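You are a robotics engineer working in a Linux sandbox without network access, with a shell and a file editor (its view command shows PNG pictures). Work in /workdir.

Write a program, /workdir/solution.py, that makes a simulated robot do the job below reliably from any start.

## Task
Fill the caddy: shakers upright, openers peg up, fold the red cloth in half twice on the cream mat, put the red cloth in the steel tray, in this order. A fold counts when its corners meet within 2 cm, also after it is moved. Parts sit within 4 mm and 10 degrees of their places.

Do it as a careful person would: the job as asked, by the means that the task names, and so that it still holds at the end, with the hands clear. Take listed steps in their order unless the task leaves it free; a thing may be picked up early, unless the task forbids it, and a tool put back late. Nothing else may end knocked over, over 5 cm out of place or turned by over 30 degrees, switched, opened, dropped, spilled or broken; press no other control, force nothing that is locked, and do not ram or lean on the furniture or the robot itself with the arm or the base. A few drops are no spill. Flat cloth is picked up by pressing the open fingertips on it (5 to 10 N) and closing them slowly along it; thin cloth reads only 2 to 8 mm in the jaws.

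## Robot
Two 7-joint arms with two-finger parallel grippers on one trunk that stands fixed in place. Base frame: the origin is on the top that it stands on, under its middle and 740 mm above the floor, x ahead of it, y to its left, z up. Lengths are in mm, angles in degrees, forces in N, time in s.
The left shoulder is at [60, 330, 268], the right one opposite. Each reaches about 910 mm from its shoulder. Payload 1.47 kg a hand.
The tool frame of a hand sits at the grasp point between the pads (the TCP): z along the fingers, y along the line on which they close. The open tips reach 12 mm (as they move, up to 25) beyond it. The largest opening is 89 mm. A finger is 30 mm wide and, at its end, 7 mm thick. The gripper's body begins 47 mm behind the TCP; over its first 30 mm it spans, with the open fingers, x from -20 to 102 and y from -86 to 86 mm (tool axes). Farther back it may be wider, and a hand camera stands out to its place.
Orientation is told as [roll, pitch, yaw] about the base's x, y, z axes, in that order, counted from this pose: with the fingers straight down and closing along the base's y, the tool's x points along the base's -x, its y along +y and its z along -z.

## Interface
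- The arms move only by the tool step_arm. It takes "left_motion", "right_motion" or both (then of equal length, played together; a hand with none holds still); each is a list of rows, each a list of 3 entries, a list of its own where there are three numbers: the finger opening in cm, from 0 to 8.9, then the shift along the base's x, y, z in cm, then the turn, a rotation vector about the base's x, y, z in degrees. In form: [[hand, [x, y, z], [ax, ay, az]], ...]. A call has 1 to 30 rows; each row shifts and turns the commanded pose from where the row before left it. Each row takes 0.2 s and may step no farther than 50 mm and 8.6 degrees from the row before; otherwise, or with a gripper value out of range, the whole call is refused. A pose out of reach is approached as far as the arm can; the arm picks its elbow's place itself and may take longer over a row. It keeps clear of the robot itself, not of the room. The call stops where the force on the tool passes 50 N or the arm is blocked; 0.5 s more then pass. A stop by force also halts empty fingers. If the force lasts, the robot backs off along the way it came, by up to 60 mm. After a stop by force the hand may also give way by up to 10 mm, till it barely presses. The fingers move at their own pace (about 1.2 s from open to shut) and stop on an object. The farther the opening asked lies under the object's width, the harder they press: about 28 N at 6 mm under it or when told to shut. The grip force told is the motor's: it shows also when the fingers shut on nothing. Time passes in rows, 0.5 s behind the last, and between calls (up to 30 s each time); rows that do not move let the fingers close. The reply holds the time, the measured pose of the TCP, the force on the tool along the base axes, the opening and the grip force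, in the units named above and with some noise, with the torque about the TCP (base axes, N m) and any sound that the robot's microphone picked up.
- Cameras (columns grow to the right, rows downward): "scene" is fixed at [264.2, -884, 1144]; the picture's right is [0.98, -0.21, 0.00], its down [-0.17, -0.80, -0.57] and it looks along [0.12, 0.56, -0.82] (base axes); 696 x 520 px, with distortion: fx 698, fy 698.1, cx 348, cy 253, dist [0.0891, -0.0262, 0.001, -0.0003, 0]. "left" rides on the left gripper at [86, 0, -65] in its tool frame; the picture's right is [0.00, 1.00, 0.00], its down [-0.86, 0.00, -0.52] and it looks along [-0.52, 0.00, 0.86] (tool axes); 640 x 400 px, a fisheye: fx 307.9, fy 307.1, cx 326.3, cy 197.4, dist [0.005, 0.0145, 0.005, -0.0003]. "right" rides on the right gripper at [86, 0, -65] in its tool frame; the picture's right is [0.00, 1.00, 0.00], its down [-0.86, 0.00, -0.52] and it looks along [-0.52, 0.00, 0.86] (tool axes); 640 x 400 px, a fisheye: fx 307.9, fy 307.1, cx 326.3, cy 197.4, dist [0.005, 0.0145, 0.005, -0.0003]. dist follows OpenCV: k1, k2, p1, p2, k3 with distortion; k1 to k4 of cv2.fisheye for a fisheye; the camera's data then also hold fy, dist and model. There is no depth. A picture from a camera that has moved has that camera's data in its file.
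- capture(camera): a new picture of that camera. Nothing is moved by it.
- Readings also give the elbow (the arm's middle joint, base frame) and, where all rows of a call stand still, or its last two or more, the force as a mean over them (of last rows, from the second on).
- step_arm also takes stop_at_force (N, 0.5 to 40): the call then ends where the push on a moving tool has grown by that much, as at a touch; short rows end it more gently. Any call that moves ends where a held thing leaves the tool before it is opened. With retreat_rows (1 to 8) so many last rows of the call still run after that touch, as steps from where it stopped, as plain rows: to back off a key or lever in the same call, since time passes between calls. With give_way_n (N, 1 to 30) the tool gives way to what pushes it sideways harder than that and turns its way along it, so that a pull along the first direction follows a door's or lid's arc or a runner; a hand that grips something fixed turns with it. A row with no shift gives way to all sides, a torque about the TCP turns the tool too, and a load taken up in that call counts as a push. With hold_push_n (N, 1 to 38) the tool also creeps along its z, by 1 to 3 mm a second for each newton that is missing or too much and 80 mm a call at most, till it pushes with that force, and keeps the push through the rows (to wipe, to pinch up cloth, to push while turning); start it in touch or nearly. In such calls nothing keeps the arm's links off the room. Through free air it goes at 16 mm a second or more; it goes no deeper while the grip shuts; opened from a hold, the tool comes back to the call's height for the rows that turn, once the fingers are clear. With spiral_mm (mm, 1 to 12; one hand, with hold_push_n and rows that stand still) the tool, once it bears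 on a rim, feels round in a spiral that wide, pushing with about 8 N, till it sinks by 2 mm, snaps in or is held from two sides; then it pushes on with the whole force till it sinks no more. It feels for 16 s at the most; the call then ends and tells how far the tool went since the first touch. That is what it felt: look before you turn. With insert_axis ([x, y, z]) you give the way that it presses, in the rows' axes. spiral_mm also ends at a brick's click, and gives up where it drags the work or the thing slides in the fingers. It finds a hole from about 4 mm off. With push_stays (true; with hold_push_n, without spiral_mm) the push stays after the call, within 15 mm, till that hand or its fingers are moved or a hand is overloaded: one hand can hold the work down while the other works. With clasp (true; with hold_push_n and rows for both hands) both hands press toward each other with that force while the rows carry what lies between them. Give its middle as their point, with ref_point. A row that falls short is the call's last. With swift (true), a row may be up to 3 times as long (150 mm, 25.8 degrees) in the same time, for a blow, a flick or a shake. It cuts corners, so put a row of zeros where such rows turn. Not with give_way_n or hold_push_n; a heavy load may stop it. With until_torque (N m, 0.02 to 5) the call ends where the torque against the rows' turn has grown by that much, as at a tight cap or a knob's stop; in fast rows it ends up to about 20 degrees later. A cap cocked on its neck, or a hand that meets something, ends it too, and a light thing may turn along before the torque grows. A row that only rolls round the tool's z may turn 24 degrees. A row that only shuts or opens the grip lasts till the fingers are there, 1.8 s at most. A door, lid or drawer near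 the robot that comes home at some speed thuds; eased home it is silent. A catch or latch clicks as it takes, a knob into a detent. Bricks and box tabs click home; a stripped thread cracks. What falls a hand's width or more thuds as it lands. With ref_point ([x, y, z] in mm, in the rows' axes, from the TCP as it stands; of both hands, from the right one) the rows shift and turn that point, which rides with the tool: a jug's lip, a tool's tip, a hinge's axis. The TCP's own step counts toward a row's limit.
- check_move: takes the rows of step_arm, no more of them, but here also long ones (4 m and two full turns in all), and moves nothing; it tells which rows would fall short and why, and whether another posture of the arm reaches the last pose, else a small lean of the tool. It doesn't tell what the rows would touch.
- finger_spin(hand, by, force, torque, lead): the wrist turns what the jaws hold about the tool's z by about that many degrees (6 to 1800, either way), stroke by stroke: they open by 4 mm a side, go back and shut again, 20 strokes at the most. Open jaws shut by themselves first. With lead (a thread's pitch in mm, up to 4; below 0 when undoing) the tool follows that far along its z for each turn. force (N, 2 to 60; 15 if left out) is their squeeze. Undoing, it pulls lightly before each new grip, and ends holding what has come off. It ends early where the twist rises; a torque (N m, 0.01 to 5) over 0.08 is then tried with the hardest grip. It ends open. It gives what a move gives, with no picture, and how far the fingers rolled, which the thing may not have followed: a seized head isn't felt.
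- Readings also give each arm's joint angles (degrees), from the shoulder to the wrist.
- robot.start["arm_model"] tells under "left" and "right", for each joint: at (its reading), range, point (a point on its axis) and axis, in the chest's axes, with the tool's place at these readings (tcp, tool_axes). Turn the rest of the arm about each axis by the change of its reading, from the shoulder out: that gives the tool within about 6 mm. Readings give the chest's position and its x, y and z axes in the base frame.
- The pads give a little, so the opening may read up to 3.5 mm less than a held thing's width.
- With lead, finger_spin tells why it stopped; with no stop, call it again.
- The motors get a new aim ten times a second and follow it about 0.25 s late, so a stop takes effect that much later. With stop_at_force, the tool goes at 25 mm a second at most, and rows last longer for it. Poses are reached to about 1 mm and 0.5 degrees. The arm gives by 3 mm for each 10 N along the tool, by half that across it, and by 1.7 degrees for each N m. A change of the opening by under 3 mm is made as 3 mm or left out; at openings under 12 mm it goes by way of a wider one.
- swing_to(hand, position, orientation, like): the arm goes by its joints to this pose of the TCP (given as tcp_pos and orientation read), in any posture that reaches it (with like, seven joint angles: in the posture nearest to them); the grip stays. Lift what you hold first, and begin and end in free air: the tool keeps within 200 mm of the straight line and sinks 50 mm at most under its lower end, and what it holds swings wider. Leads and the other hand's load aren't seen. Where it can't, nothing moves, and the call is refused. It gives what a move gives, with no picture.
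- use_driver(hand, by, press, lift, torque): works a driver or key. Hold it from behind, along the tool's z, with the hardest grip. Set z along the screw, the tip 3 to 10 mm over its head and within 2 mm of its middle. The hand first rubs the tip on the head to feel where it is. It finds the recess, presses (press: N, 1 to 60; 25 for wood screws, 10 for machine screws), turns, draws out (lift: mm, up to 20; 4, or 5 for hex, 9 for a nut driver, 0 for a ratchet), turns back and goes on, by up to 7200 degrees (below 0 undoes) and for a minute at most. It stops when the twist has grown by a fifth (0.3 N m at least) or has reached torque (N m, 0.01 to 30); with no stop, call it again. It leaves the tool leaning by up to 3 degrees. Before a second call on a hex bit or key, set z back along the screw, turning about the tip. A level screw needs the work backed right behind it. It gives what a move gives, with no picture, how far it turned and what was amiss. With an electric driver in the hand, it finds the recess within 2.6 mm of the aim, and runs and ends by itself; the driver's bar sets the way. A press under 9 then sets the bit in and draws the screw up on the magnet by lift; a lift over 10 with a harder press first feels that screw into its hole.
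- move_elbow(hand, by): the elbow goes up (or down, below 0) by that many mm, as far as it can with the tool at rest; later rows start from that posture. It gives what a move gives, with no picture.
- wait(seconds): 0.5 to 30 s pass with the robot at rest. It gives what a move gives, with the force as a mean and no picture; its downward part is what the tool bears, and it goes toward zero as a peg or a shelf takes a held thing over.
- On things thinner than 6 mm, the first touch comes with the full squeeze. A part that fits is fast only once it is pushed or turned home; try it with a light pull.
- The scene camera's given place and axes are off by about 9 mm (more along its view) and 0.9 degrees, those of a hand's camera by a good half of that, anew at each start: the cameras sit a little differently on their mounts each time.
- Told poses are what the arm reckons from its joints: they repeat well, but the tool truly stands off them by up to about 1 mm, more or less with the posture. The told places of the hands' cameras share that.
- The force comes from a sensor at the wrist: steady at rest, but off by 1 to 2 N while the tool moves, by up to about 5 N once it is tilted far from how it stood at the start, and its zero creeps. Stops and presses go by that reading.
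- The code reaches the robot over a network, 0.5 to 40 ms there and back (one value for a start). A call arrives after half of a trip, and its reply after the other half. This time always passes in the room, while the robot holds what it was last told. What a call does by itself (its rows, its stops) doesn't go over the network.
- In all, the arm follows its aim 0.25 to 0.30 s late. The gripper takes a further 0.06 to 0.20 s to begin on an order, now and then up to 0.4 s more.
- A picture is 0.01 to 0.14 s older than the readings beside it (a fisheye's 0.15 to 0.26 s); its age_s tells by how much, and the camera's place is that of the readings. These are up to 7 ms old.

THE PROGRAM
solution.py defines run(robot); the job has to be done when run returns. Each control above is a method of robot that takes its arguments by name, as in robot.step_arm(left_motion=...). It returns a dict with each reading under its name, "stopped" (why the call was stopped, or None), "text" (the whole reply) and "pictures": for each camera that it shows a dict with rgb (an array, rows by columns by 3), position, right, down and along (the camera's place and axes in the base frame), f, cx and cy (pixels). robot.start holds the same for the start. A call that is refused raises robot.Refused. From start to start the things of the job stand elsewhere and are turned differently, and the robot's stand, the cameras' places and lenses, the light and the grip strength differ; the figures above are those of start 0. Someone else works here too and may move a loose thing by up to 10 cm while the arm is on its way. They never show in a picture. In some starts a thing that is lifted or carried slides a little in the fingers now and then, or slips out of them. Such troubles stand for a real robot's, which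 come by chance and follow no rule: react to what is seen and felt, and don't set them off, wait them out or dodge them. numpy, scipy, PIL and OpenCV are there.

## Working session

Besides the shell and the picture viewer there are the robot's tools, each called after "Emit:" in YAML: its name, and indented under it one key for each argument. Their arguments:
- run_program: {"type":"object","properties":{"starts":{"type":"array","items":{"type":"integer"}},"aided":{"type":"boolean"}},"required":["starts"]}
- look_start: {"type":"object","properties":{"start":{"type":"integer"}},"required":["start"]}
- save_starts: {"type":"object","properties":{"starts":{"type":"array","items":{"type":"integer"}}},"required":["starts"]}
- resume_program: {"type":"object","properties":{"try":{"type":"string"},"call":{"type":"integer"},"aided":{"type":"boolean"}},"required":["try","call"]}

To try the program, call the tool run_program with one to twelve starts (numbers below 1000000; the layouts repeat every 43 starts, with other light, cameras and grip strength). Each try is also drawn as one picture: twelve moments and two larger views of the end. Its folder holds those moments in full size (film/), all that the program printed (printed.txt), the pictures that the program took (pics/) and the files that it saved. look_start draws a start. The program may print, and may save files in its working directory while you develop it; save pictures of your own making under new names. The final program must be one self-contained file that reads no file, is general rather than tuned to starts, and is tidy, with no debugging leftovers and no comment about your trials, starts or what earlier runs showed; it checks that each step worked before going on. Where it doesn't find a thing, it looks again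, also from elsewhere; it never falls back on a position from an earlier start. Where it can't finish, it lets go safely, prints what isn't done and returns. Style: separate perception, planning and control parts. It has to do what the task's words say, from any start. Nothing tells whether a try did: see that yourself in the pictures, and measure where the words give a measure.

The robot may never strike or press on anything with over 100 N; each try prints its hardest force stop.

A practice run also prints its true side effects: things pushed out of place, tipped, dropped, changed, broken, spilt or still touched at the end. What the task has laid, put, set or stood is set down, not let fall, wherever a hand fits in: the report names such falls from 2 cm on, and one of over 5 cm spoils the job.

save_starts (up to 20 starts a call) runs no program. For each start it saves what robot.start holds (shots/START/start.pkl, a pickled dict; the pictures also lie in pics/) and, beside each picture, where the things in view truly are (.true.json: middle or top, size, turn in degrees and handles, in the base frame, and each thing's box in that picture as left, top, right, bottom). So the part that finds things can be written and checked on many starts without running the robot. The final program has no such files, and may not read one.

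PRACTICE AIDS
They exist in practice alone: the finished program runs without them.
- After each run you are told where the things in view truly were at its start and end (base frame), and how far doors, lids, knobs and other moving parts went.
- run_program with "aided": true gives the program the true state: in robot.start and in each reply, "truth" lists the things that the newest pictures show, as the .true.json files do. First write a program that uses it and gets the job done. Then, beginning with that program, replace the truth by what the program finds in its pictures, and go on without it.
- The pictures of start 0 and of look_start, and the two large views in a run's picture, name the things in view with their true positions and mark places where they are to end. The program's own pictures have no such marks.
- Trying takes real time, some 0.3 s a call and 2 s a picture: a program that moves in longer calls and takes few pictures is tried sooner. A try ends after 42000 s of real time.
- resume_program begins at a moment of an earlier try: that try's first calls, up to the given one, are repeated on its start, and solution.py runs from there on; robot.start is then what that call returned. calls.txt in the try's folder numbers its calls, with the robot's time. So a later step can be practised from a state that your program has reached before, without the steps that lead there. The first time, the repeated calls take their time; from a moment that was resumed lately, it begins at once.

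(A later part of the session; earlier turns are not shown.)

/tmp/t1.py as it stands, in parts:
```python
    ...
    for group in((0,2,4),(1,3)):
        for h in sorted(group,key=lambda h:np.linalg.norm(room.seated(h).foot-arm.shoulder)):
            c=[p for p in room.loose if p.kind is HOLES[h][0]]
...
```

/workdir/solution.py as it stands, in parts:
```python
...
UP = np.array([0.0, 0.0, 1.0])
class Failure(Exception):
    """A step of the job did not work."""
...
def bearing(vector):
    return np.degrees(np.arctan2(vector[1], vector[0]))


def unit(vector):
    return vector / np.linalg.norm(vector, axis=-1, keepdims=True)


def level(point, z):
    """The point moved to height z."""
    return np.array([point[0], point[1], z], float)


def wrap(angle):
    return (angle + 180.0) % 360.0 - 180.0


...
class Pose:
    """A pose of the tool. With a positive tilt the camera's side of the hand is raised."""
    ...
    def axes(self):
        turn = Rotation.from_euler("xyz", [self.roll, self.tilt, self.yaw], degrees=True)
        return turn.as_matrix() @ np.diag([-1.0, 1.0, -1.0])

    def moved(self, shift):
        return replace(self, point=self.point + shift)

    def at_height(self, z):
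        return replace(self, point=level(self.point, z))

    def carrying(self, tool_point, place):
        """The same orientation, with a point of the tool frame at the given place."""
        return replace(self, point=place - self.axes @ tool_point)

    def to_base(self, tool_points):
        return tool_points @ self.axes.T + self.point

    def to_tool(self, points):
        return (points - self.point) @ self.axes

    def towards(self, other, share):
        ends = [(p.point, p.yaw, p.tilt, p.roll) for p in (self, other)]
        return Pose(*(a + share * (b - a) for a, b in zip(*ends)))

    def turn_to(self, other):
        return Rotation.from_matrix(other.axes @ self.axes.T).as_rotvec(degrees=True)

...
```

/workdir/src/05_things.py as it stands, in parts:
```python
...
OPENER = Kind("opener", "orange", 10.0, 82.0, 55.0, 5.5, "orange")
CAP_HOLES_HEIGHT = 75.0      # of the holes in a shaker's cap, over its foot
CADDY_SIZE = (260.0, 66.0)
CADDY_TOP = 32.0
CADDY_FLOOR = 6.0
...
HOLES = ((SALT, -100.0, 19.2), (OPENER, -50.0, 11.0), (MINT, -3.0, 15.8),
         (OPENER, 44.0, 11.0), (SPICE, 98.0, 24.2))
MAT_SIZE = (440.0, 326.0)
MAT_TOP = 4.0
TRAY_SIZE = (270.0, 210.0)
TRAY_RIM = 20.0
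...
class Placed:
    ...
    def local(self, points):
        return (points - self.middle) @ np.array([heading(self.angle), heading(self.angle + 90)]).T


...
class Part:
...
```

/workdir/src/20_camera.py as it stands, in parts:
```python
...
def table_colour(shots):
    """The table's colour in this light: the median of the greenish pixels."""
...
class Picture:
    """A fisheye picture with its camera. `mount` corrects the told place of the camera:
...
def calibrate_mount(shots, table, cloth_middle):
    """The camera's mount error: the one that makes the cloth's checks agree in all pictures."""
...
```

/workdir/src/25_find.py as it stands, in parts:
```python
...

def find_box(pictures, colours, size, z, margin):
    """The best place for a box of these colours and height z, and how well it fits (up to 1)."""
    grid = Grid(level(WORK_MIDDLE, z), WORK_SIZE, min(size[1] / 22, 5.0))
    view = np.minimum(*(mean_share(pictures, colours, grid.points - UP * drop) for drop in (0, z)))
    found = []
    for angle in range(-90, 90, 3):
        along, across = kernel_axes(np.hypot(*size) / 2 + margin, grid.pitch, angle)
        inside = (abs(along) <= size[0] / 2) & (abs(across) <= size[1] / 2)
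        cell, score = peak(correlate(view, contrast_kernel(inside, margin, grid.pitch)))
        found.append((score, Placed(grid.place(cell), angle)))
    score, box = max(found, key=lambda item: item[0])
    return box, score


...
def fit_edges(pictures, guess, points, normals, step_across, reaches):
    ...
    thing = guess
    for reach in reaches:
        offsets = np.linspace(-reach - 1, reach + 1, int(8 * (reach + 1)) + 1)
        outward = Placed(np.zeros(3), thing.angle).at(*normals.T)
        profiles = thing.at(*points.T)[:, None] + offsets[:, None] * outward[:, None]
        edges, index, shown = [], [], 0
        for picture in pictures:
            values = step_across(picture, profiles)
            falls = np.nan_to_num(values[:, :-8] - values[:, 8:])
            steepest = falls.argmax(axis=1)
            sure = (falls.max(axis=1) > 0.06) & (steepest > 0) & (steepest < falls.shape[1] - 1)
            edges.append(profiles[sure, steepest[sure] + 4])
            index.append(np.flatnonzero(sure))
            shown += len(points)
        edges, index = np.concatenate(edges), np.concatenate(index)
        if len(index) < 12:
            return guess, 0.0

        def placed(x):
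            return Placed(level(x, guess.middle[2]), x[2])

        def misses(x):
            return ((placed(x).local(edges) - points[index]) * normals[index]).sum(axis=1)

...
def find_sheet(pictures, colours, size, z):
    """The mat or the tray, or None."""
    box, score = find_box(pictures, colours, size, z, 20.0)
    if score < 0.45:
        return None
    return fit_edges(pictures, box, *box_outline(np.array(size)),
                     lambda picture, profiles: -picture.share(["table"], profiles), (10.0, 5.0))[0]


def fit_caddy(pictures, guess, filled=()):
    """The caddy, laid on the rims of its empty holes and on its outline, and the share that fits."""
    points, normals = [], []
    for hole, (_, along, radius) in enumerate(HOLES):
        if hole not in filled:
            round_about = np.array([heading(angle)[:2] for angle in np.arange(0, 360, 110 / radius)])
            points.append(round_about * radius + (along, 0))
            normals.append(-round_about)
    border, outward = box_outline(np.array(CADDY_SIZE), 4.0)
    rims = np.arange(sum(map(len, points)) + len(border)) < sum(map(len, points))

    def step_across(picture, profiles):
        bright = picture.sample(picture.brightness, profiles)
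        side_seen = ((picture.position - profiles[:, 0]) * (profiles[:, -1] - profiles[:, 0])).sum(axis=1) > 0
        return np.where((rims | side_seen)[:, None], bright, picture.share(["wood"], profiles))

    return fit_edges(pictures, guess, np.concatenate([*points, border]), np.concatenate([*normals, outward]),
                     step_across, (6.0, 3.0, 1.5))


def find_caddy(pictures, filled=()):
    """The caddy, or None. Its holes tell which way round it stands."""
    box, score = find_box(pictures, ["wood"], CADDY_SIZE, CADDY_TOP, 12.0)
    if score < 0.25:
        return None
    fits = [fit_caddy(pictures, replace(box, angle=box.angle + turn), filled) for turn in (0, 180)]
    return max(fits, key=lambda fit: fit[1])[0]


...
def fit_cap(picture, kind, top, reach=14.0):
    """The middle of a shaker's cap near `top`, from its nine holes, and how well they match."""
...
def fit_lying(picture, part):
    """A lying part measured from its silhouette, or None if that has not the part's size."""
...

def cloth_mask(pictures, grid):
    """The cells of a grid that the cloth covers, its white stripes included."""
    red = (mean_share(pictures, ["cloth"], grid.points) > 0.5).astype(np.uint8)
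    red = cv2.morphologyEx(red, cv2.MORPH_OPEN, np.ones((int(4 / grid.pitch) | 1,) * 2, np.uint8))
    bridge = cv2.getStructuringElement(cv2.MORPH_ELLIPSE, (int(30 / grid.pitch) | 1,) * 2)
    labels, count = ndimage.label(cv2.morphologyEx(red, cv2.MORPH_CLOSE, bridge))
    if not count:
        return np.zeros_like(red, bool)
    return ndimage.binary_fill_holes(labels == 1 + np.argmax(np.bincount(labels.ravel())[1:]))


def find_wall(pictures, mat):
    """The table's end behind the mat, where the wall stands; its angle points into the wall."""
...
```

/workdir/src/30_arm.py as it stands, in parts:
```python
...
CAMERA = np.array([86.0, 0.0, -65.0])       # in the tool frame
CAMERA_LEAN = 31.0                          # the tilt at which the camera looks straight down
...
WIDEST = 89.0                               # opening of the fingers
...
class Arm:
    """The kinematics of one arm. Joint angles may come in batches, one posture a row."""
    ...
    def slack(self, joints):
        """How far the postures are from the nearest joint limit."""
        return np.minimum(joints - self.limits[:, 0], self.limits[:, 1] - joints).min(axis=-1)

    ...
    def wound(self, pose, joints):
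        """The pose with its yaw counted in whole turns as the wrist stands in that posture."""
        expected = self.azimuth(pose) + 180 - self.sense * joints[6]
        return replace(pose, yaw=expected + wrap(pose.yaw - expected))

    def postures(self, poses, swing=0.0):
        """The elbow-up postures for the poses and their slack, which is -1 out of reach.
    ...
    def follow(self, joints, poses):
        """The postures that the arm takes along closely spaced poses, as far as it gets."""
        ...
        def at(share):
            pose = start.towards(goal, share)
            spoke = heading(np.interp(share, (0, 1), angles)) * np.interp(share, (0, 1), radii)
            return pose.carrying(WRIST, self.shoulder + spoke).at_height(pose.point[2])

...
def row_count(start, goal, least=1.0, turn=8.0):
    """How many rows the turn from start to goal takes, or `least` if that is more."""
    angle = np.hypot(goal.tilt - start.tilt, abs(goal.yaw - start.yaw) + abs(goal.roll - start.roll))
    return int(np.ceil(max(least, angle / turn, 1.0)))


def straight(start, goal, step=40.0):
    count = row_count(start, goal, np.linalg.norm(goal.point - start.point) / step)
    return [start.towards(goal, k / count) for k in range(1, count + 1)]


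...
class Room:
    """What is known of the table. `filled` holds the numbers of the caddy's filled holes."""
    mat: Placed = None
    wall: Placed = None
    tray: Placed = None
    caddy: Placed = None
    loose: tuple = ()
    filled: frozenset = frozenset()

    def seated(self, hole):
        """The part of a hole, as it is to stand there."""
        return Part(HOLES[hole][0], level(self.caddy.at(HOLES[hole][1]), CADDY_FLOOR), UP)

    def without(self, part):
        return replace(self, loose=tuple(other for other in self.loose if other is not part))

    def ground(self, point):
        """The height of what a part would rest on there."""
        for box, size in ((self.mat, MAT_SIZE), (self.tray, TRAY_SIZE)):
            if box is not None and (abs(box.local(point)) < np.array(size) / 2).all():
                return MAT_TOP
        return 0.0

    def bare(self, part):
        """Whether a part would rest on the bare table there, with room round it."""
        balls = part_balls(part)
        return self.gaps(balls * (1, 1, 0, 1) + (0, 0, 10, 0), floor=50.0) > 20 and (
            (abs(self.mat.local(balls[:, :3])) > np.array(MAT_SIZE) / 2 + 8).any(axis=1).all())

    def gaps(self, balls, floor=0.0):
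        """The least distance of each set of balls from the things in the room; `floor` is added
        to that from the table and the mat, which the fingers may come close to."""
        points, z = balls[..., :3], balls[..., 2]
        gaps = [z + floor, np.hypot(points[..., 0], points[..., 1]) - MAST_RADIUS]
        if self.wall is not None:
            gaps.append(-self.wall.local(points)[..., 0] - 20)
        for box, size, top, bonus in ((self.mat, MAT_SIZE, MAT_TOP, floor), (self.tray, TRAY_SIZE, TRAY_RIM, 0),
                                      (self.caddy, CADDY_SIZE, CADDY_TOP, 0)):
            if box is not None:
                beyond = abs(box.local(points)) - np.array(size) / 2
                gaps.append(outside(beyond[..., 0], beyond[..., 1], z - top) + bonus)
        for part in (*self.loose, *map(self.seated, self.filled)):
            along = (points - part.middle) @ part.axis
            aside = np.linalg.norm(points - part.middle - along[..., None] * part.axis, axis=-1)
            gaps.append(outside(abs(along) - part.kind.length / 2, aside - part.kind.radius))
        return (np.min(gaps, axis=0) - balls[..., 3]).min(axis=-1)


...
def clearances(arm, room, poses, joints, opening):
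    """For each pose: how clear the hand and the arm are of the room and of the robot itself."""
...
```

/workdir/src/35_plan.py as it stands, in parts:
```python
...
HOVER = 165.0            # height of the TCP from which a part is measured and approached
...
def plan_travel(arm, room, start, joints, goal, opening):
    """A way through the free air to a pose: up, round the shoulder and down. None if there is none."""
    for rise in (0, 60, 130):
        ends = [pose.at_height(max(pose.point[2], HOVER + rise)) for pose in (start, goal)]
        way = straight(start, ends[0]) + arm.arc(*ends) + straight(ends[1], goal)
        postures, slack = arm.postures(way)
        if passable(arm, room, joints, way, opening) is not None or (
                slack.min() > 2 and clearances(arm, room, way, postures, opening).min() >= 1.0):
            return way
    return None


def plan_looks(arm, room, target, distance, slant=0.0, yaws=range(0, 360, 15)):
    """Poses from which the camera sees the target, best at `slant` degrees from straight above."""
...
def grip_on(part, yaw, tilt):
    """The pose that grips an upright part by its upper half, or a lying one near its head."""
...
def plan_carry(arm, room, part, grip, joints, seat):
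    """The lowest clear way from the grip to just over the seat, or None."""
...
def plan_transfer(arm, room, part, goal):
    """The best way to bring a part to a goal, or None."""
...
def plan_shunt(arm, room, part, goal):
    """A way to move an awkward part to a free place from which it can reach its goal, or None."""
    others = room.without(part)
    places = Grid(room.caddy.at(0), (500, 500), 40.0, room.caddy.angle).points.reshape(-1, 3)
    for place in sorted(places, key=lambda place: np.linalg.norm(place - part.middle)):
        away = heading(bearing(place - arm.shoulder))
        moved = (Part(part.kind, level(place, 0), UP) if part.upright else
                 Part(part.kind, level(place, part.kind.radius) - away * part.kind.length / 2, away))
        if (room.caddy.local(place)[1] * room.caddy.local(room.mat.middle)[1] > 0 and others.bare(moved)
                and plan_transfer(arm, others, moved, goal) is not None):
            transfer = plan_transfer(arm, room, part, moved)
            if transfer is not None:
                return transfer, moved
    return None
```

```bash
cd /workdir; python3 - <<'E'
s=open('src/25_find.py').read()
s=s.replace('''            falls = np.nan_to_num(values[:, :-8] - values[:, 8:])
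            steepest = falls.argmax(axis=1)
            sure = (falls.max(axis=1) > 0.06) & (steepest > 0) & (steepest < falls.shape[1] - 1)
''','''            in_view = np.isfinite(values).all(axis=1)
            falls = np.nan_to_num(values[:, :-8] - values[:, 8:])
            steepest = falls.argmax(axis=1)
            sure = in_view & (falls.max(axis=1) > 0.06) & (steepest > 0) & (steepest < falls.shape[1] - 1)
''').replace("shown += len(points)","shown += in_view.sum()").replace("if len(index) < 12:","if len(index) < 30:")
s=s.replace('''def fit_caddy(pictures, guess, filled=()):
    """The caddy, laid on the rims of its empty holes and on its outline, and the share that fits."""
''','''def hidden(picture, points, parts):
    """Which of the points lie behind the pieces of the parts that rise over the caddy."""
    rays = unit(points - picture.position)
    mask = np.zeros(points.shape[:-1], bool)
    for part in parts:
        for along in np.linspace(max(CADDY_TOP - part.foot[2], 0), part.kind.length, 6):
            middle = part.foot + part.axis * along - picture.position
            mask |= np.linalg.norm(np.cross(rays, middle), axis=-1) < part.kind.radius + 2
    return mask


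def fit_caddy(pictures, guess, filled=(), held=()):
    """The caddy, laid on the rims of its empty holes and on its outline, and the share that fits."""
    parts = [*held, *(seated(guess, hole) for hole in filled)]
''')
s=s.replace('''        return np.where((rims | side_seen)[:, None], bright, picture.share(["wood"], profiles))
''','''        wood = picture.share(["wood"], profiles)
        values = np.where((rims | side_seen)[:, None], bright, wood)
        return np.where(hidden(picture, profiles, parts) | np.isnan(wood), np.nan, values)
''')
s=s.replace('''def find_caddy(pictures, filled=()):''','''def find_caddy(pictures, filled=(), held=()):''').replace("box.angle + turn), filled) for turn","box.angle + turn), filled, held) for turn")
s=s.replace('''def cloth_mask(pictures, grid):''','''def measure_part(picture, part):
    """A part measured from close by, or None if it is not there."""
    if not part.upright:
        return fit_lying(picture, part)
    top, score = fit_cap(picture, part.kind, part.foot + UP * CAP_HOLES_HEIGHT)
    return replace(part, foot=level(top, part.foot[2])) if score > 0.6 else None


def cloth_mask(pictures, grid):''')
open('src/25_find.py','w').write(s)
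s=open('src/05_things.py').read()
s+='''

def seated(caddy, hole):
    """The part of a hole, as it is to stand there."""
    return Part(HOLES[hole][0], level(caddy.at(HOLES[hole][1]), CADDY_FLOOR), UP)
'''
open('src/05_things.py','w').write(s)
s=open('src/30_arm.py').read()
old=s[s.index('    def seated(self, hole):'):s.index('    def without(')]
s=s.replace(old,'').replace("*map(self.seated, self.filled)","*(seated(self.caddy, hole) for hole in self.filled)")
open('src/30_arm.py','w').write(s)
s=open('src/35_plan.py').read()
s=s.replace('''                slack.min() > 2 and clearances(arm, room, way, postures, opening).min() >= 1.0):''','''                slack.min() > 2 and abs(np.diff(postures, axis=0)).max() < 60
                and clearances(arm, room, way, postures, opening).min() >= 1.0):''')
open('src/35_plan.py','w').write(s)
s=open('/tmp/t1.py').read().replace('room.seated(h)','seated(room.caddy,h)'); open('/tmp/t1.py','w').write(s)
E
cat > src/40_rig.py <<'E'


# ---------------------------------------------------------------- control: the arms

SIDES = ("left", "right")


class Rig:
    """The two arms. A path is a list of poses; `paths` holds one of equal length for each hand."""

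    def __init__(self, robot):
        self.robot = robot
        self.state = robot.start
        self.arms = {side: Arm(robot.start, side) for side in SIDES}
        self.opening = {side: min(self.width(side), WIDEST) for side in SIDES}

    def joints(self, side):
        return np.array(self.state[f"{side}_joint angles"], float)

    def width(self, side):
        return self.state[f"{side}_width"]

    def pose(self, side):
        roll, tilt, yaw = self.state[f"{side}_orientation"]
        pose = Pose(np.array(self.state[f"{side}_tcp_pos"], float), yaw, tilt, roll)
        return self.arms[side].wound(pose, self.joints(side))

    def _call(self, control, **arguments):
        try:
            self.state = getattr(self.robot, control)(**arguments)
        except self.robot.Refused as refusal:
            raise Failure(f"a move was refused: {refusal}") from refusal
        return self.state["stopped"]

    def _row(self, side, start=None, goal=None):
        if start is None:
            return [self.opening[side] / 10, [0.0] * 3, [0.0] * 3]
        return [self.opening[side] / 10, ((goal.point - start.point) / 10).tolist(), start.turn_to(goal).tolist()]

    def _rows(self, paths, step):
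        rows, poses = {side: [] for side in paths}, {side: self.pose(side) for side in paths}
        for goals in zip(*paths.values()):
            goals = {side: replace(goal, yaw=poses[side].yaw + wrap(goal.yaw - poses[side].yaw))
                     for side, goal in zip(paths, goals)}
            count = max(row_count(poses[side], goal, np.linalg.norm(goal.point - poses[side].point) / step, 8.5)
                        for side, goal in goals.items())
            for side, goal in goals.items():
                between = [poses[side].towards(goal, k / count) for k in range(count + 1)]
                rows[side] += [self._row(side, *pair) for pair in zip(between, between[1:])]
            poses = goals
        return rows

    def _play(self, rows, **options):
        """Plays rows, 30 a call; tells why they were stopped, if they were."""
        for first in range(0, len(next(iter(rows.values()))), 30):
            motions = {f"{side}_motion": rows[side][first:first + 30] for side in rows}
            if stopped := self._call("step_arm", **motions, **options):
                return stopped
        return None

    def move(self, paths, opening=None, step=49.0, still=0):
        """Moves through the free air and checks that the hands got there."""
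        if opening is not None:
            self.opening.update(dict.fromkeys(paths, opening))
        rows = self._rows(paths, step)
        if stopped := self._play({side: rows[side] + [self._row(side)] * still for side in rows}):
            raise Failure(f"a move was stopped: {stopped}")
        for side, path in paths.items():
            pose = self.pose(side)
            if np.linalg.norm(pose.point - path[-1].point) > 12 or np.linalg.norm(pose.turn_to(path[-1])) > 5:
                raise Failure(f"the {side} hand fell short of its goal")

    def feel(self, side, path, force, step=5.0):
        """Moves slowly until the hand meets something; tells whether it did."""
        return self._play(self._rows({side: path}, step), stop_at_force=force) is not None

    def press(self, sides, force, rows, then_open_to=None, **options):
        """Presses along the fingers for some rows, and keeps pressing while the fingers move."""
        motions = {side: [self._row(side)] * rows for side in sides}
        if then_open_to is not None:
            self.opening.update(dict.fromkeys(sides, then_open_to))
            motions = {side: [*motions[side], self._row(side)] for side in sides}
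        return self._play(motions, hold_push_n=force, **options)

    def grip(self, sides, opening):
        self.opening.update(dict.fromkeys(sides, opening))
        self._play({side: [self._row(side)] for side in sides})

    def settle(self, side, posture):
        """Brings the arm into a posture while the tool stays where it is."""
        if abs(self.joints(side) - posture).max() > 10:
            if stopped := self._call("swing_to", hand=side, position=self.state[f"{side}_tcp_pos"],
                                     orientation=self.state[f"{side}_orientation"], like=posture.tolist()):
                raise Failure(f"a move was stopped: {stopped}")

    def travel(self, side, room, goal, posture, opening=None):
        """Goes round everything in the room to a pose, and ends there in the given posture."""
        arm = self.arms[side]
        way = plan_travel(arm, room, self.pose(side), self.joints(side), goal, max(self.opening[side], opening or 0))
        if way is None:
            raise Failure(f"the {side} hand has no clear way")
        while len(arm.follow(self.joints(side), way)) < len(way) > 4:
            self.settle(side, arm.postures([self.pose(side)])[0][0])
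            self.move({side: way[:4]})
            way = way[4:]
        self.move({side: way}, opening, still=1)
        self.settle(side, posture)
E
cat > src/50_scout.py <<'E'


# ---------------------------------------------------------------- control: looking

PARK = Pose(np.array([280.0, 290.0, 330.0]), 300.0)          # of the left hand
# The place of the right hand's camera and the hand's yaw for the first views of the table.
OVERVIEWS = (((350.0, -250.0, 420.0), 180.0), ((300.0, -250.0, 400.0), 90.0))
# What it looks at when these do not show everything.
SEARCH_TARGETS = ((450, -330, 0), (200, -230, 0), (300, -480, 0), (420, -30, 0), (200, 50, 0), (550, -180, 0))


class Scout:
    """Looks with the right hand's camera and keeps `room` up to date."""

    def __init__(self, rig):
        self.rig = rig
        self.arm = rig.arms["right"]
        self.room = Room()
        self.mount = np.zeros(6)
        self.table = None

    def shoot(self):
        return self.rig.robot.capture(camera="right")["pictures"]["right"]

    def look(self):
        return Picture(self.shoot(), self.mount, self.table)

    def look_at(self, target, distance, slant=0.0, yaws=range(0, 360, 15)):
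        """A picture of the target from the best pose that the hand can get to."""
        start, joints = self.rig.pose("right"), self.rig.joints("right")
        for pose, posture in plan_looks(self.arm, self.room, target, distance, slant, yaws)[:12]:
            if plan_travel(self.arm, self.room, start, joints, pose, self.rig.opening["right"]) is not None:
                self.rig.travel("right", self.room, pose, posture)
                return self.look()
        raise Failure("there is no place to look from")

    def park_left(self):
        start = self.rig.pose("left")
        raised = start.at_height(max(start.point[2], PARK.point[2]))
        self.rig.move({"left": [raised, replace(raised, point=PARK.point), *straight(replace(raised, point=PARK.point), PARK)]})

    def overviews(self):
        shots = []
        for place, yaw in OVERVIEWS:
            pose = Pose(np.zeros(3), yaw, CAMERA_LEAN).carrying(CAMERA, np.array(place))
            (posture,), _ = self.arm.postures([pose])
            self.rig.travel("right", self.room, self.arm.wound(pose, posture), posture)
            shots.append(self.shoot())
        return shots

    def search(self, pictures, find, what):
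        """What find(pictures) gives, with pictures from elsewhere added until it gives something."""
        for target in SEARCH_TARGETS:
            if (found := find(pictures)) is not None:
                return found
            try:
                pictures.append(self.look_at(np.array(target, float), 380.0))
            except Failure as failure:
                print(f"A look was left out: {failure}")
        if (found := find(pictures)) is None:
            raise Failure(f"{what} was not found")
        return found

    def survey(self):
        """Finds the mat, calibrates the camera on the cloth and then finds everything else."""
        self.park_left()
        shots = self.overviews()
        self.table = table_colour(shots)
        pictures = [Picture(shot, self.mount, self.table) for shot in shots]
        self.find_surroundings(pictures)
        middle = self.room.mat.middle
        azimuth = bearing(middle - self.arm.shoulder)
        for distance, turn in ((240.0, 60), (380.0, 150), (240.0, 240)):
            pictures.append(self.look_at(middle, distance, yaws=azimuth + turn + np.array([0, -15, 15, -30, 30])))
        self.mount = calibrate_mount([picture.shot for picture in pictures[-3:]], self.table, middle)
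        pictures = [Picture(picture.shot, self.mount, self.table) for picture in pictures]
        self.find_surroundings(pictures)
        self.find_parts(pictures)

    def find_surroundings(self, pictures):
        room = self.room
        room.mat = self.search(pictures, lambda seen: find_sheet(seen, ["cream", "cloth"], MAT_SIZE, MAT_TOP), "the mat")
        room.wall = find_wall(pictures, room.mat)
        room.tray = self.search(pictures, lambda seen: find_sheet(seen, ["steel"], TRAY_SIZE, TRAY_RIM - 2), "the tray")

    def find_parts(self, pictures):
        """Finds the caddy and the parts that are not in it yet."""
        room = self.room
        room.caddy = self.search(pictures, lambda seen: find_caddy(seen, room.filled), "the caddy")
        wanted = [kind for hole, (kind, _, _) in enumerate(HOLES) if hole not in room.filled]
        room.loose = ()
        for kind in dict.fromkeys(wanted):
            def enough(seen):
                parts = [room.rested(part) for _, part in find_parts(seen, kind) if room.may_lie(part)]
                return parts[:wanted.count(kind)] if len(parts) >= wanted.count(kind) else None

            room.loose += tuple(self.search(pictures, enough, f"the {kind.name}"))

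    def find_parts_anew(self):
        self.find_parts([Picture(shot, self.mount, self.table) for shot in self.overviews()])
E
cat > src/60_caddy.py <<'E'


# ---------------------------------------------------------------- control: filling the caddy

RIGHT = ("right",)


class CaddyFiller:
    """Puts the shakers and then the openers into their holes with the right hand."""

    def __init__(self, rig, scout):
        self.rig, self.scout, self.room, self.arm = rig, scout, scout.room, rig.arms["right"]

    def fill(self):
        failures = 0
        while len(self.room.filled) < len(HOLES):
            hole = min(set(range(len(HOLES))) - self.room.filled, key=self.turn_of)
            try:
                self.move_part(hole)
            except Failure as failure:
                failures += 1
                print(f"! The {HOLES[hole][0].name} is tried again: {failure}")
                if failures > 6:
                    raise
                self.recover()

    def turn_of(self, hole):
        goal = seated(self.room.caddy, hole)
        return goal.kind is OPENER, np.linalg.norm(goal.foot - self.arm.shoulder)

    def recover(self):
        pose = self.rig.pose("right")
        self.rig.move({"right": [pose.at_height(max(pose.point[2], HOVER))]})
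        self.scout.find_parts_anew()

    def choose(self, hole):
        """The part for a hole, where it goes next and how."""
        goal = seated(self.room.caddy, hole)
        parts = [part for part in self.room.loose if part.kind is goal.kind]
        for part in parts:
            if (transfer := plan_transfer(self.arm, self.room, part, goal)) is not None:
                return part, goal, transfer
        for part in parts:
            if (shunt := plan_shunt(self.arm, self.room, part, goal)) is not None:
                return part, *shunt
        raise Failure("the hand cannot get at it")

    def approach(self, hole):
        """Brings the open hand over the part and measures it from there."""
        for _ in range(3):
            part, goal, transfer = self.choose(hole)
            self.rig.travel("right", self.room, transfer.grip.at_height(HOVER), transfer.joints, transfer.opening)
            seen = measure_part(self.scout.look(), part)
            print("  seen", part.kind.name, part.foot.round(1), seen and (seen.foot.round(1), round(bearing(seen.axis) - bearing(part.axis), 1)))
            if seen is None:
                break
            self.room.loose = (*self.room.without(part).loose, seen)
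            turn = wrap(bearing(seen.axis) - bearing(part.axis))
            if np.linalg.norm(seen.middle - part.middle) < 8 and abs(turn) < 12:
                grip = grip_on(seen, transfer.grip.yaw + turn, transfer.grip.tilt)
                return seen, goal, replace(transfer, grip=grip)
        raise Failure("it is not where it was")

    def move_part(self, hole):
        part, goal, transfer = self.approach(hole)
        foot = self.take(part, transfer.grip)
        self.room.loose = self.room.without(part).loose
        self.carry(part, transfer.seat.carrying(foot, goal.foot))
        if goal.foot[2] == CADDY_FLOOR and goal.upright:
            self.insert(hole, foot, transfer.seat)
            self.room.filled |= {hole}
        else:
            self.rig.feel("right", [transfer.seat.carrying(foot, goal.foot - UP * 2)], 4.0)
            self.room.loose += (goal,)
        self.release(part.kind)

    def take(self, part, grip):
        """Grips the part; tells where its foot then is in the tool frame."""
        width = 2 * part.kind.radius
        self.rig.move({"right": [grip.at_height(HOVER), grip.moved(UP * (45 if part.upright else 25))]})
        if self.rig.feel("right", [grip, grip], 9.0):
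            raise Failure("the fingers met something on the way to it")
        self.rig.grip(RIGHT, width - 7)
        if not -4.5 < self.rig.width("right") - width < 2.5:
            self.rig.grip(RIGHT, width + 16)
            raise Failure("it is not between the fingers")
        return self.rig.pose("right").to_tool(part.foot) * (1, 0, 1)

    def carry(self, part, seat):
        way = plan_carry(self.arm, self.room, part, self.rig.pose("right"), self.rig.joints("right"), seat)
        if way is None:
            raise Failure("there is no clear way to carry it")
        self.rig.move({"right": way}, still=2)
        if self.rig.width("right") < 2 * part.kind.radius - 5:
            raise Failure("it slipped out of the fingers")

    def insert(self, hole, foot, seat):
        """Measures the caddy from over the hole and lowers the held part to the hole's floor."""
        rig, room = self.rig, self.room
        held = Part(HOLES[hole][0], rig.pose("right").to_base(foot), UP)
        caddy, share = fit_caddy([self.scout.look()], room.caddy, room.filled, [held])
        print("  caddy", caddy.middle.round(1), round(caddy.angle, 1), "share", round(share, 2), "shift", (seated(caddy, hole).foot - seated(room.caddy, hole).foot).round(1))
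        room.caddy = caddy
        seat = seat.carrying(foot, seated(caddy, hole).foot)
        depth = CADDY_TOP - CADDY_FLOOR
        rig.move({"right": [seat.moved(UP * (depth + 5))]}, still=1)
        heights = [*np.arange(depth + 3, depth - 6, -2.0), *np.arange(depth - 9, 2, -4.0), *np.arange(2, -5, -2.0)]
        rig.feel("right", [seat.moved(UP * height) for height in heights], 4.0)
        if rig.pose("right").point[2] > seat.point[2] + depth / 3:
            print("! rim", hole, (rig.pose("right").point - seat.point).round(1))
            rig.press(RIGHT, 9.0, 2, spiral_mm=5.0, insert_axis=[0.0, 0.0, -1.0])
        print("  inserted", hole, (rig.pose("right").point - seat.point).round(1))
        if rig.pose("right").point[2] > seat.point[2] + depth / 3:
            raise Failure("it does not go into its hole")

    def release(self, kind):
        pose = self.rig.pose("right").moved(UP * 1.0)
        self.rig.move({"right": [pose]})
        self.rig.grip(RIGHT, 2 * kind.radius + 9)
        back = pose.moved(-pose.axes[:, 2] * 25)
        self.rig.move({"right": [back, back.at_height(HOVER)]}, step=25.0)
E
python3 - <<'E'
s=open('/workdir/src/35_plan.py').read()
s=s.replace('''            transfer = plan_transfer(arm, room, part, moved)
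            if transfer is not None:
                return transfer, moved''','''            transfer = plan_transfer(arm, room, part, moved)
            if transfer is not None:
                return moved, transfer''')
open('/workdir/src/35_plan.py','w').write(s)
s=open('/workdir/src/30_arm.py').read()
old=s[s.index('    def ground(self'):s.index('    def bare(')]
new='''    def rested(self, part):
        """A part found on the table's level, raised onto the mat if it lies there."""
        on_mat = (abs(self.mat.local(part.middle)) < np.array(MAT_SIZE) / 2).all()
        return replace(part, foot=part.foot + UP * MAT_TOP * on_mat)

    def may_lie(self, part):
        """Whether a loose part can be there: the tray's rim and the caddy mimic parts."""
        return all((abs(box.local(part.middle)) > np.array(size) / 2 + 6).any()
                   for box, size in ((self.tray, TRAY_SIZE), (self.caddy, CADDY_SIZE)))

'''
open('/workdir/src/30_arm.py','w').write(s.replace(old,new))
E
cat > dev/r1.py <<'E'


def run(robot):
    rig = Rig(robot); scout = Scout(rig)
    scout.survey()
    print(scout.room, scout.mount.round(2))
    CaddyFiller(rig, scout).fill()
    scout.look_at(scout.room.caddy.middle, 260.)
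    pickle.dump((scout.room.__dict__ | {'loose':()} , scout.mount, scout.table).__repr__(), open('room.pkl','wb'))
    print('Done caddy', rig.state['time'])
E
cat > dev/build.sh <<'E'
#!/bin/bash
# build.sh run-file : dev build
cd /workdir; cat $(ls src/*.py | grep -v 90_) "$@" dev/spy.py > solution.py; python3 -c "import ast;ast.parse(open('solution.py').read())"
E
chmod +x dev/build.sh; dev/build.sh dev/r1.py; python3 -m pyflakes solution.py 2>&1 | head; python3 --version
```

```text
python3.13: No module named pyflakes
Python 3.13.15
```

```bash
cd /workdir; cat > dev/r1.py <<'E'


def run(robot):
    rig = Rig(robot); scout = Scout(rig)
    scout.survey()
    print(scout.room, scout.mount.round(2))
    CaddyFiller(rig, scout).fill()
    scout.look_at(scout.room.caddy.middle, 260.)
    print('Done caddy', rig.state['time'])
    if abs(robot.start['left_tcp_pos'][0]-460.5)<.2:
        for yaw,op in ((168,30),(168,89),(258,30)):
            p=Pose(np.array([290.,-660,720]),yaw,0 if yaw<200 else 50, 50 if yaw<200 else 0)
            rig._call('swing_to',hand='right',position=p.point.tolist(),orientation=[p.roll,p.tilt,p.yaw]); rig.grip(RIGHT,op); robot.capture(camera='scene')
E
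dev/build.sh dev/r1.py
```

```text
(no output)
```

Emit:
run_program:
  starts: [0,4,5,20]
  aided: true

```text
start 0: the program ran to its end; ended at 167 s after 86 calls; force stops 0; side effects: none; picture: runs/011_start0/film.png
truly, at the start (base frame, mm): stall caddy middle [351.0, -336.0, 16.0], turned 4.0 degrees; salt shaker middle [154.0, -274.0, 37.0], turned -149.0 degrees; peg opener middle [370.0, -247.0, 9.0], turned -87.0 degrees; mint shaker middle [161.0, -161.0, 37.0], turned 70.0 degrees; peg opener middle [403.0, -177.0, 9.0], turned -82.0 degrees; spice shaker middle [289.0, -251.0, 37.0], turned -92.0 degrees; red cloth middle [421.0, 21.0, 5.0], its own corners [[228.0, 172.0, 5.0], [223.0, -110.0, 6.0], [605.0, -123.0, 5.0], [611.0, 159.0, 5.0]], 100% lying open; cream mat top [429.0, 30.0, 4.0], turned -90.0 degrees; tray top [640.0, -266.0, 4.0], turned -3.0 degrees; steel tray middle [640.0, -266.0, 10.0], turned -3.0 degrees
truly, at the end (base frame, mm): stall caddy middle [352.0, -336.0, 16.0], turned 4.0 degrees; salt shaker middle [252.0, -343.0, 43.0], turned 165.0 degrees; peg opener middle [397.0, -333.0, 47.0], turned 37.0 degrees; peg opener middle [304.0, -341.0, 47.0], turned 37.0 degrees; spice shaker middle [450.0, -331.0, 43.0], turned -97.0 degrees; red cloth middle [421.0, 21.0, 5.0], its own corners [[228.0, 172.0, 5.0], [223.0, -110.0, 6.0], [605.0, -123.0, 5.0], [611.0, 159.0, 5.0]], 100% lying open; cream mat top [429.0, 30.0, 4.0], turned -90.0 degrees; tray top [640.0, -266.0, 4.0], turned -3.0 degrees
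Traceback (most recent call last):
  File "solution.py", line 955, in _call
    self.state = getattr(self.robot, control)(**arguments)
                 ~~~~~~~~~~~~~~~~~~~~~~~~~~~~^^^^^^^^^^^^^
  File "solution.py", line 1279, in call
    try: r=f(**kw)
           ~^^^^^^
Refused: it found no way there; nothing moved

The above exception was the direct cause of the following exception:

Traceback (most recent call last):
  File "solution.py", line 1299, in run
    try: _run(SPY)
         ~~~~^^^^^
  File "solution.py", line 1266, in run
    rig._call('swing_to',hand='right',position=p.point.tolist(),orientation=[p.roll,p.tilt,p.yaw]); rig.grip(RIGHT,op); robot.capture(camera='scene')
    ~~~~~~~~~^^^^^^^^^^^^^^^^^^^^^^^^^^^^^^^^^^^^^^^^^^^^^^^^^^^^^^^^^^^^^^^^^^^^^^^^^^^^^^^^^^^^^
  File "solution.py", line 957, in _call
    raise Failure(f"a move was refused: {refusal}") from refusal
<run_path>.Failure: a move was refused: it found no way there; nothing moved
Done caddy 161.1

start 4: the program ran to its end; ended at 248 s after 100 calls; force stops 0; side effects: none; picture: runs/011_start4/film.png
truly, at the start (base frame, mm): stall caddy middle [479.0, -384.0, 16.0], turned 43.0 degrees; salt shaker middle [402.0, -335.0, 37.0], turned 124.0 degrees; peg opener middle [371.0, -293.0, 9.0], turned -46.0 degrees; mint shaker middle [524.0, -204.0, 37.0], turned -132.0 degrees; peg opener middle [462.0, -198.0, 9.0], turned -44.0 degrees; spice shaker middle [288.0, -362.0, 37.0], turned -140.0 degrees; red cloth middle [354.0, -28.0, 5.0], its own corners [[110.0, -61.0, 5.0], [309.0, -262.0, 6.0], [586.0, 3.0, 5.0], [388.0, 204.0, 5.0]], 100% lying open; cream mat top [353.0, -29.0, 4.0], turned -45.0 degrees; tray top [697.0, -90.0, 4.0], turned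 45.0 degrees; steel tray middle [697.0, -90.0, 10.0], turned 45.0 degrees
truly, at the end (base frame, mm): stall caddy middle [481.0, -384.0, 16.0], turned 42.0 degrees; salt shaker middle [406.0, -451.0, 43.0], turned 115.0 degrees; peg opener middle [371.0, -293.0, 9.0], turned -46.0 degrees; mint shaker middle [479.0, -385.0, 43.0], turned -140.0 degrees; peg opener middle [462.0, -198.0, 9.0], turned -44.0 degrees; spice shaker middle [191.0, -384.0, 23.0], turned 1.0 degrees; red cloth middle [354.0, -28.0, 5.0], its own corners [[110.0, -61.0, 5.0], [309.0, -262.0, 6.0], [586.0, 3.0, 5.0], [388.0, 204.0, 5.0]], 100% lying open; cream mat top [353.0, -29.0, 4.0], turned -45.0 degrees; tray top [697.0, -90.0, 4.0], turned 45.0 degrees
Traceback (most recent call last):
  File "solution.py", line 1299, in run
    try: _run(SPY)
         ~~~~^^^^^
  File "solution.py", line 1260, in run
    CaddyFiller(rig, scout).fill()
    ~~~~~~~~~~~~~~~~~~~~~~~~~~~~^^
  File "solution.py", line 1151, in fill
    self.move_part(hole)
    ~~~~~~~~~~~~~~^^^^^^
  File "solution.py", line 1197, in move_part
    part, goal, transfer = self.approach(hole)
                           ~~~~~~~~~~~~~^^^^^^
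  File "solution.py", line 1194, in approach
    raise Failure("it is not where it was")
<run_path>.Failure: it is not where it was
! rim 4 [ 0.8 -0.2 26.1]
! The spice shaker is tried again: it does not go into its hole
! The spice shaker is tried again: it is not where it was
! The spice shaker is tried again: it is not where it was
! The spice shaker is tried again: it is not where it was
! The spice shaker is tried again: it is not where it was
! The spice shaker is tried again: it is not where it was
! The spice shaker is tried again: it is not where it was

start 5: the program ran to its end; ended at 208 s after 105 calls; force stops 0; side effects: none; picture: runs/011_start5/film.png
truly, at the start (base frame, mm): stall caddy middle [278.0, -395.0, 16.0], turned 0.0 degrees; salt shaker middle [130.0, -250.0, 37.0], turned 118.0 degrees; peg opener middle [213.0, -218.0, 9.0], turned -86.0 degrees; mint shaker middle [313.0, -308.0, 37.0], turned -99.0 degrees; peg opener middle [383.0, -227.0, 9.0], turned -86.0 degrees; spice shaker middle [376.0, -291.0, 37.0], turned -57.0 degrees; red cloth middle [387.0, -27.0, 5.0], its own corners [[194.0, 124.0, 5.0], [189.0, -159.0, 6.0], [572.0, -171.0, 5.0], [577.0, 111.0, 5.0]], 100% lying open; cream mat top [379.0, -20.0, 4.0], turned -90.0 degrees; tray top [586.0, -312.0, 4.0], turned 1.0 degrees; steel tray middle [586.0, -312.0, 10.0], turned 1.0 degrees
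truly, at the end (base frame, mm): stall caddy middle [278.0, -395.0, 16.0], turned 0.0 degrees; salt shaker middle [179.0, -393.0, 43.0], turned 58.0 degrees; peg opener middle [213.0, -218.0, 9.0], turned -86.0 degrees; mint shaker middle [276.0, -394.0, 43.0], turned -110.0 degrees; peg opener middle [383.0, -227.0, 9.0], turned -86.0 degrees; spice shaker middle [376.0, -291.0, 37.0], turned -57.0 degrees; red cloth middle [387.0, -27.0, 5.0], its own corners [[194.0, 124.0, 5.0], [189.0, -159.0, 6.0], [572.0, -171.0, 5.0], [577.0, 111.0, 5.0]], 100% lying open; cream mat top [379.0, -20.0, 4.0], turned -90.0 degrees; tray top [586.0, -312.0, 4.0], turned 1.0 degrees; steel tray middle [586.0, -312.0, 10.0], turned 1.0 degrees
Traceback (most recent call last):
  File "solution.py", line 1299, in run
    try: _run(SPY)
         ~~~~^^^^^
  File "solution.py", line 1260, in run
    CaddyFiller(rig, scout).fill()
    ~~~~~~~~~~~~~~~~~~~~~~~~~~~~^^
  File "solution.py", line 1151, in fill
    self.move_part(hole)
    ~~~~~~~~~~~~~~^^^^^^
  File "solution.py", line 1197, in move_part
    part, goal, transfer = self.approach(hole)
                           ~~~~~~~~~~~~~^^^^^^
  File "solution.py", line 1194, in approach
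    raise Failure("it is not where it was")
<run_path>.Failure: it is not where it was
! The spice shaker is tried again: it is not where it was
! The spice shaker is tried again: it is not where it was
! The spice shaker is tried again: it is not where it was
! The spice shaker is tried again: it is not where it was
! The spice shaker is tried again: it is not where it was
! The spice shaker is tried again: it is not where it was
! The spice shaker is tried again: it is not where it was

start 20: the program ran to its end; ended at 255 s after 120 calls; force stops 0; side effects: none; picture: runs/011_start20/film.png
truly, at the start (base frame, mm): stall caddy middle [558.0, -348.0, 16.0], turned 47.0 degrees; salt shaker middle [270.0, -331.0, 37.0], turned -89.0 degrees; peg opener middle [500.0, -265.0, 9.0], turned -78.0 degrees; mint shaker middle [406.0, -349.0, 37.0], turned 142.0 degrees; peg opener middle [465.0, -201.0, 9.0], turned -41.0 degrees; spice shaker middle [361.0, -430.0, 37.0], turned -103.0 degrees; red cloth middle [357.0, -35.0, 5.0], its own corners [[113.0, -60.0, 5.0], [304.0, -267.0, 6.0], [589.0, -12.0, 5.0], [398.0, 196.0, 5.0]], 100% lying open; cream mat top [353.0, -29.0, 4.0], turned -45.0 degrees; tray top [712.0, -100.0, 4.0], turned 44.0 degrees; steel tray middle [712.0, -100.0, 10.0], turned 44.0 degrees
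truly, at the end (base frame, mm): stall caddy middle [562.0, -350.0, 16.0], turned 47.0 degrees; salt shaker middle [494.0, -421.0, 43.0], turned -86.0 degrees; peg opener middle [592.0, -320.0, 47.0], turned 50.0 degrees; mint shaker middle [560.0, -354.0, 43.0], turned 129.0 degrees; peg opener middle [529.0, -385.0, 47.0], turned 60.0 degrees; spice shaker middle [629.0, -278.0, 43.0], turned -96.0 degrees; red cloth middle [357.0, -35.0, 5.0], its own corners [[113.0, -60.0, 5.0], [304.0, -267.0, 6.0], [589.0, -12.0, 5.0], [398.0, 196.0, 5.0]], 100% lying open; cream mat top [353.0, -29.0, 4.0], turned -45.0 degrees; tray top [712.0, -100.0, 4.0], turned 44.0 degrees; steel tray middle [712.0, -100.0, 10.0], turned 44.0 degrees
! The salt shaker is tried again: a move was stopped: stopped in row 5 (right hand): the held thing left the tool; the commanded pose is now the measured one
! The salt shaker is tried again: a move was stopped: stopped in row 6 (right hand): the held thing left the tool; the commanded pose is now the measured one
! rim 3 [-0.2  0.1 27.6]
Done caddy 255.0
```

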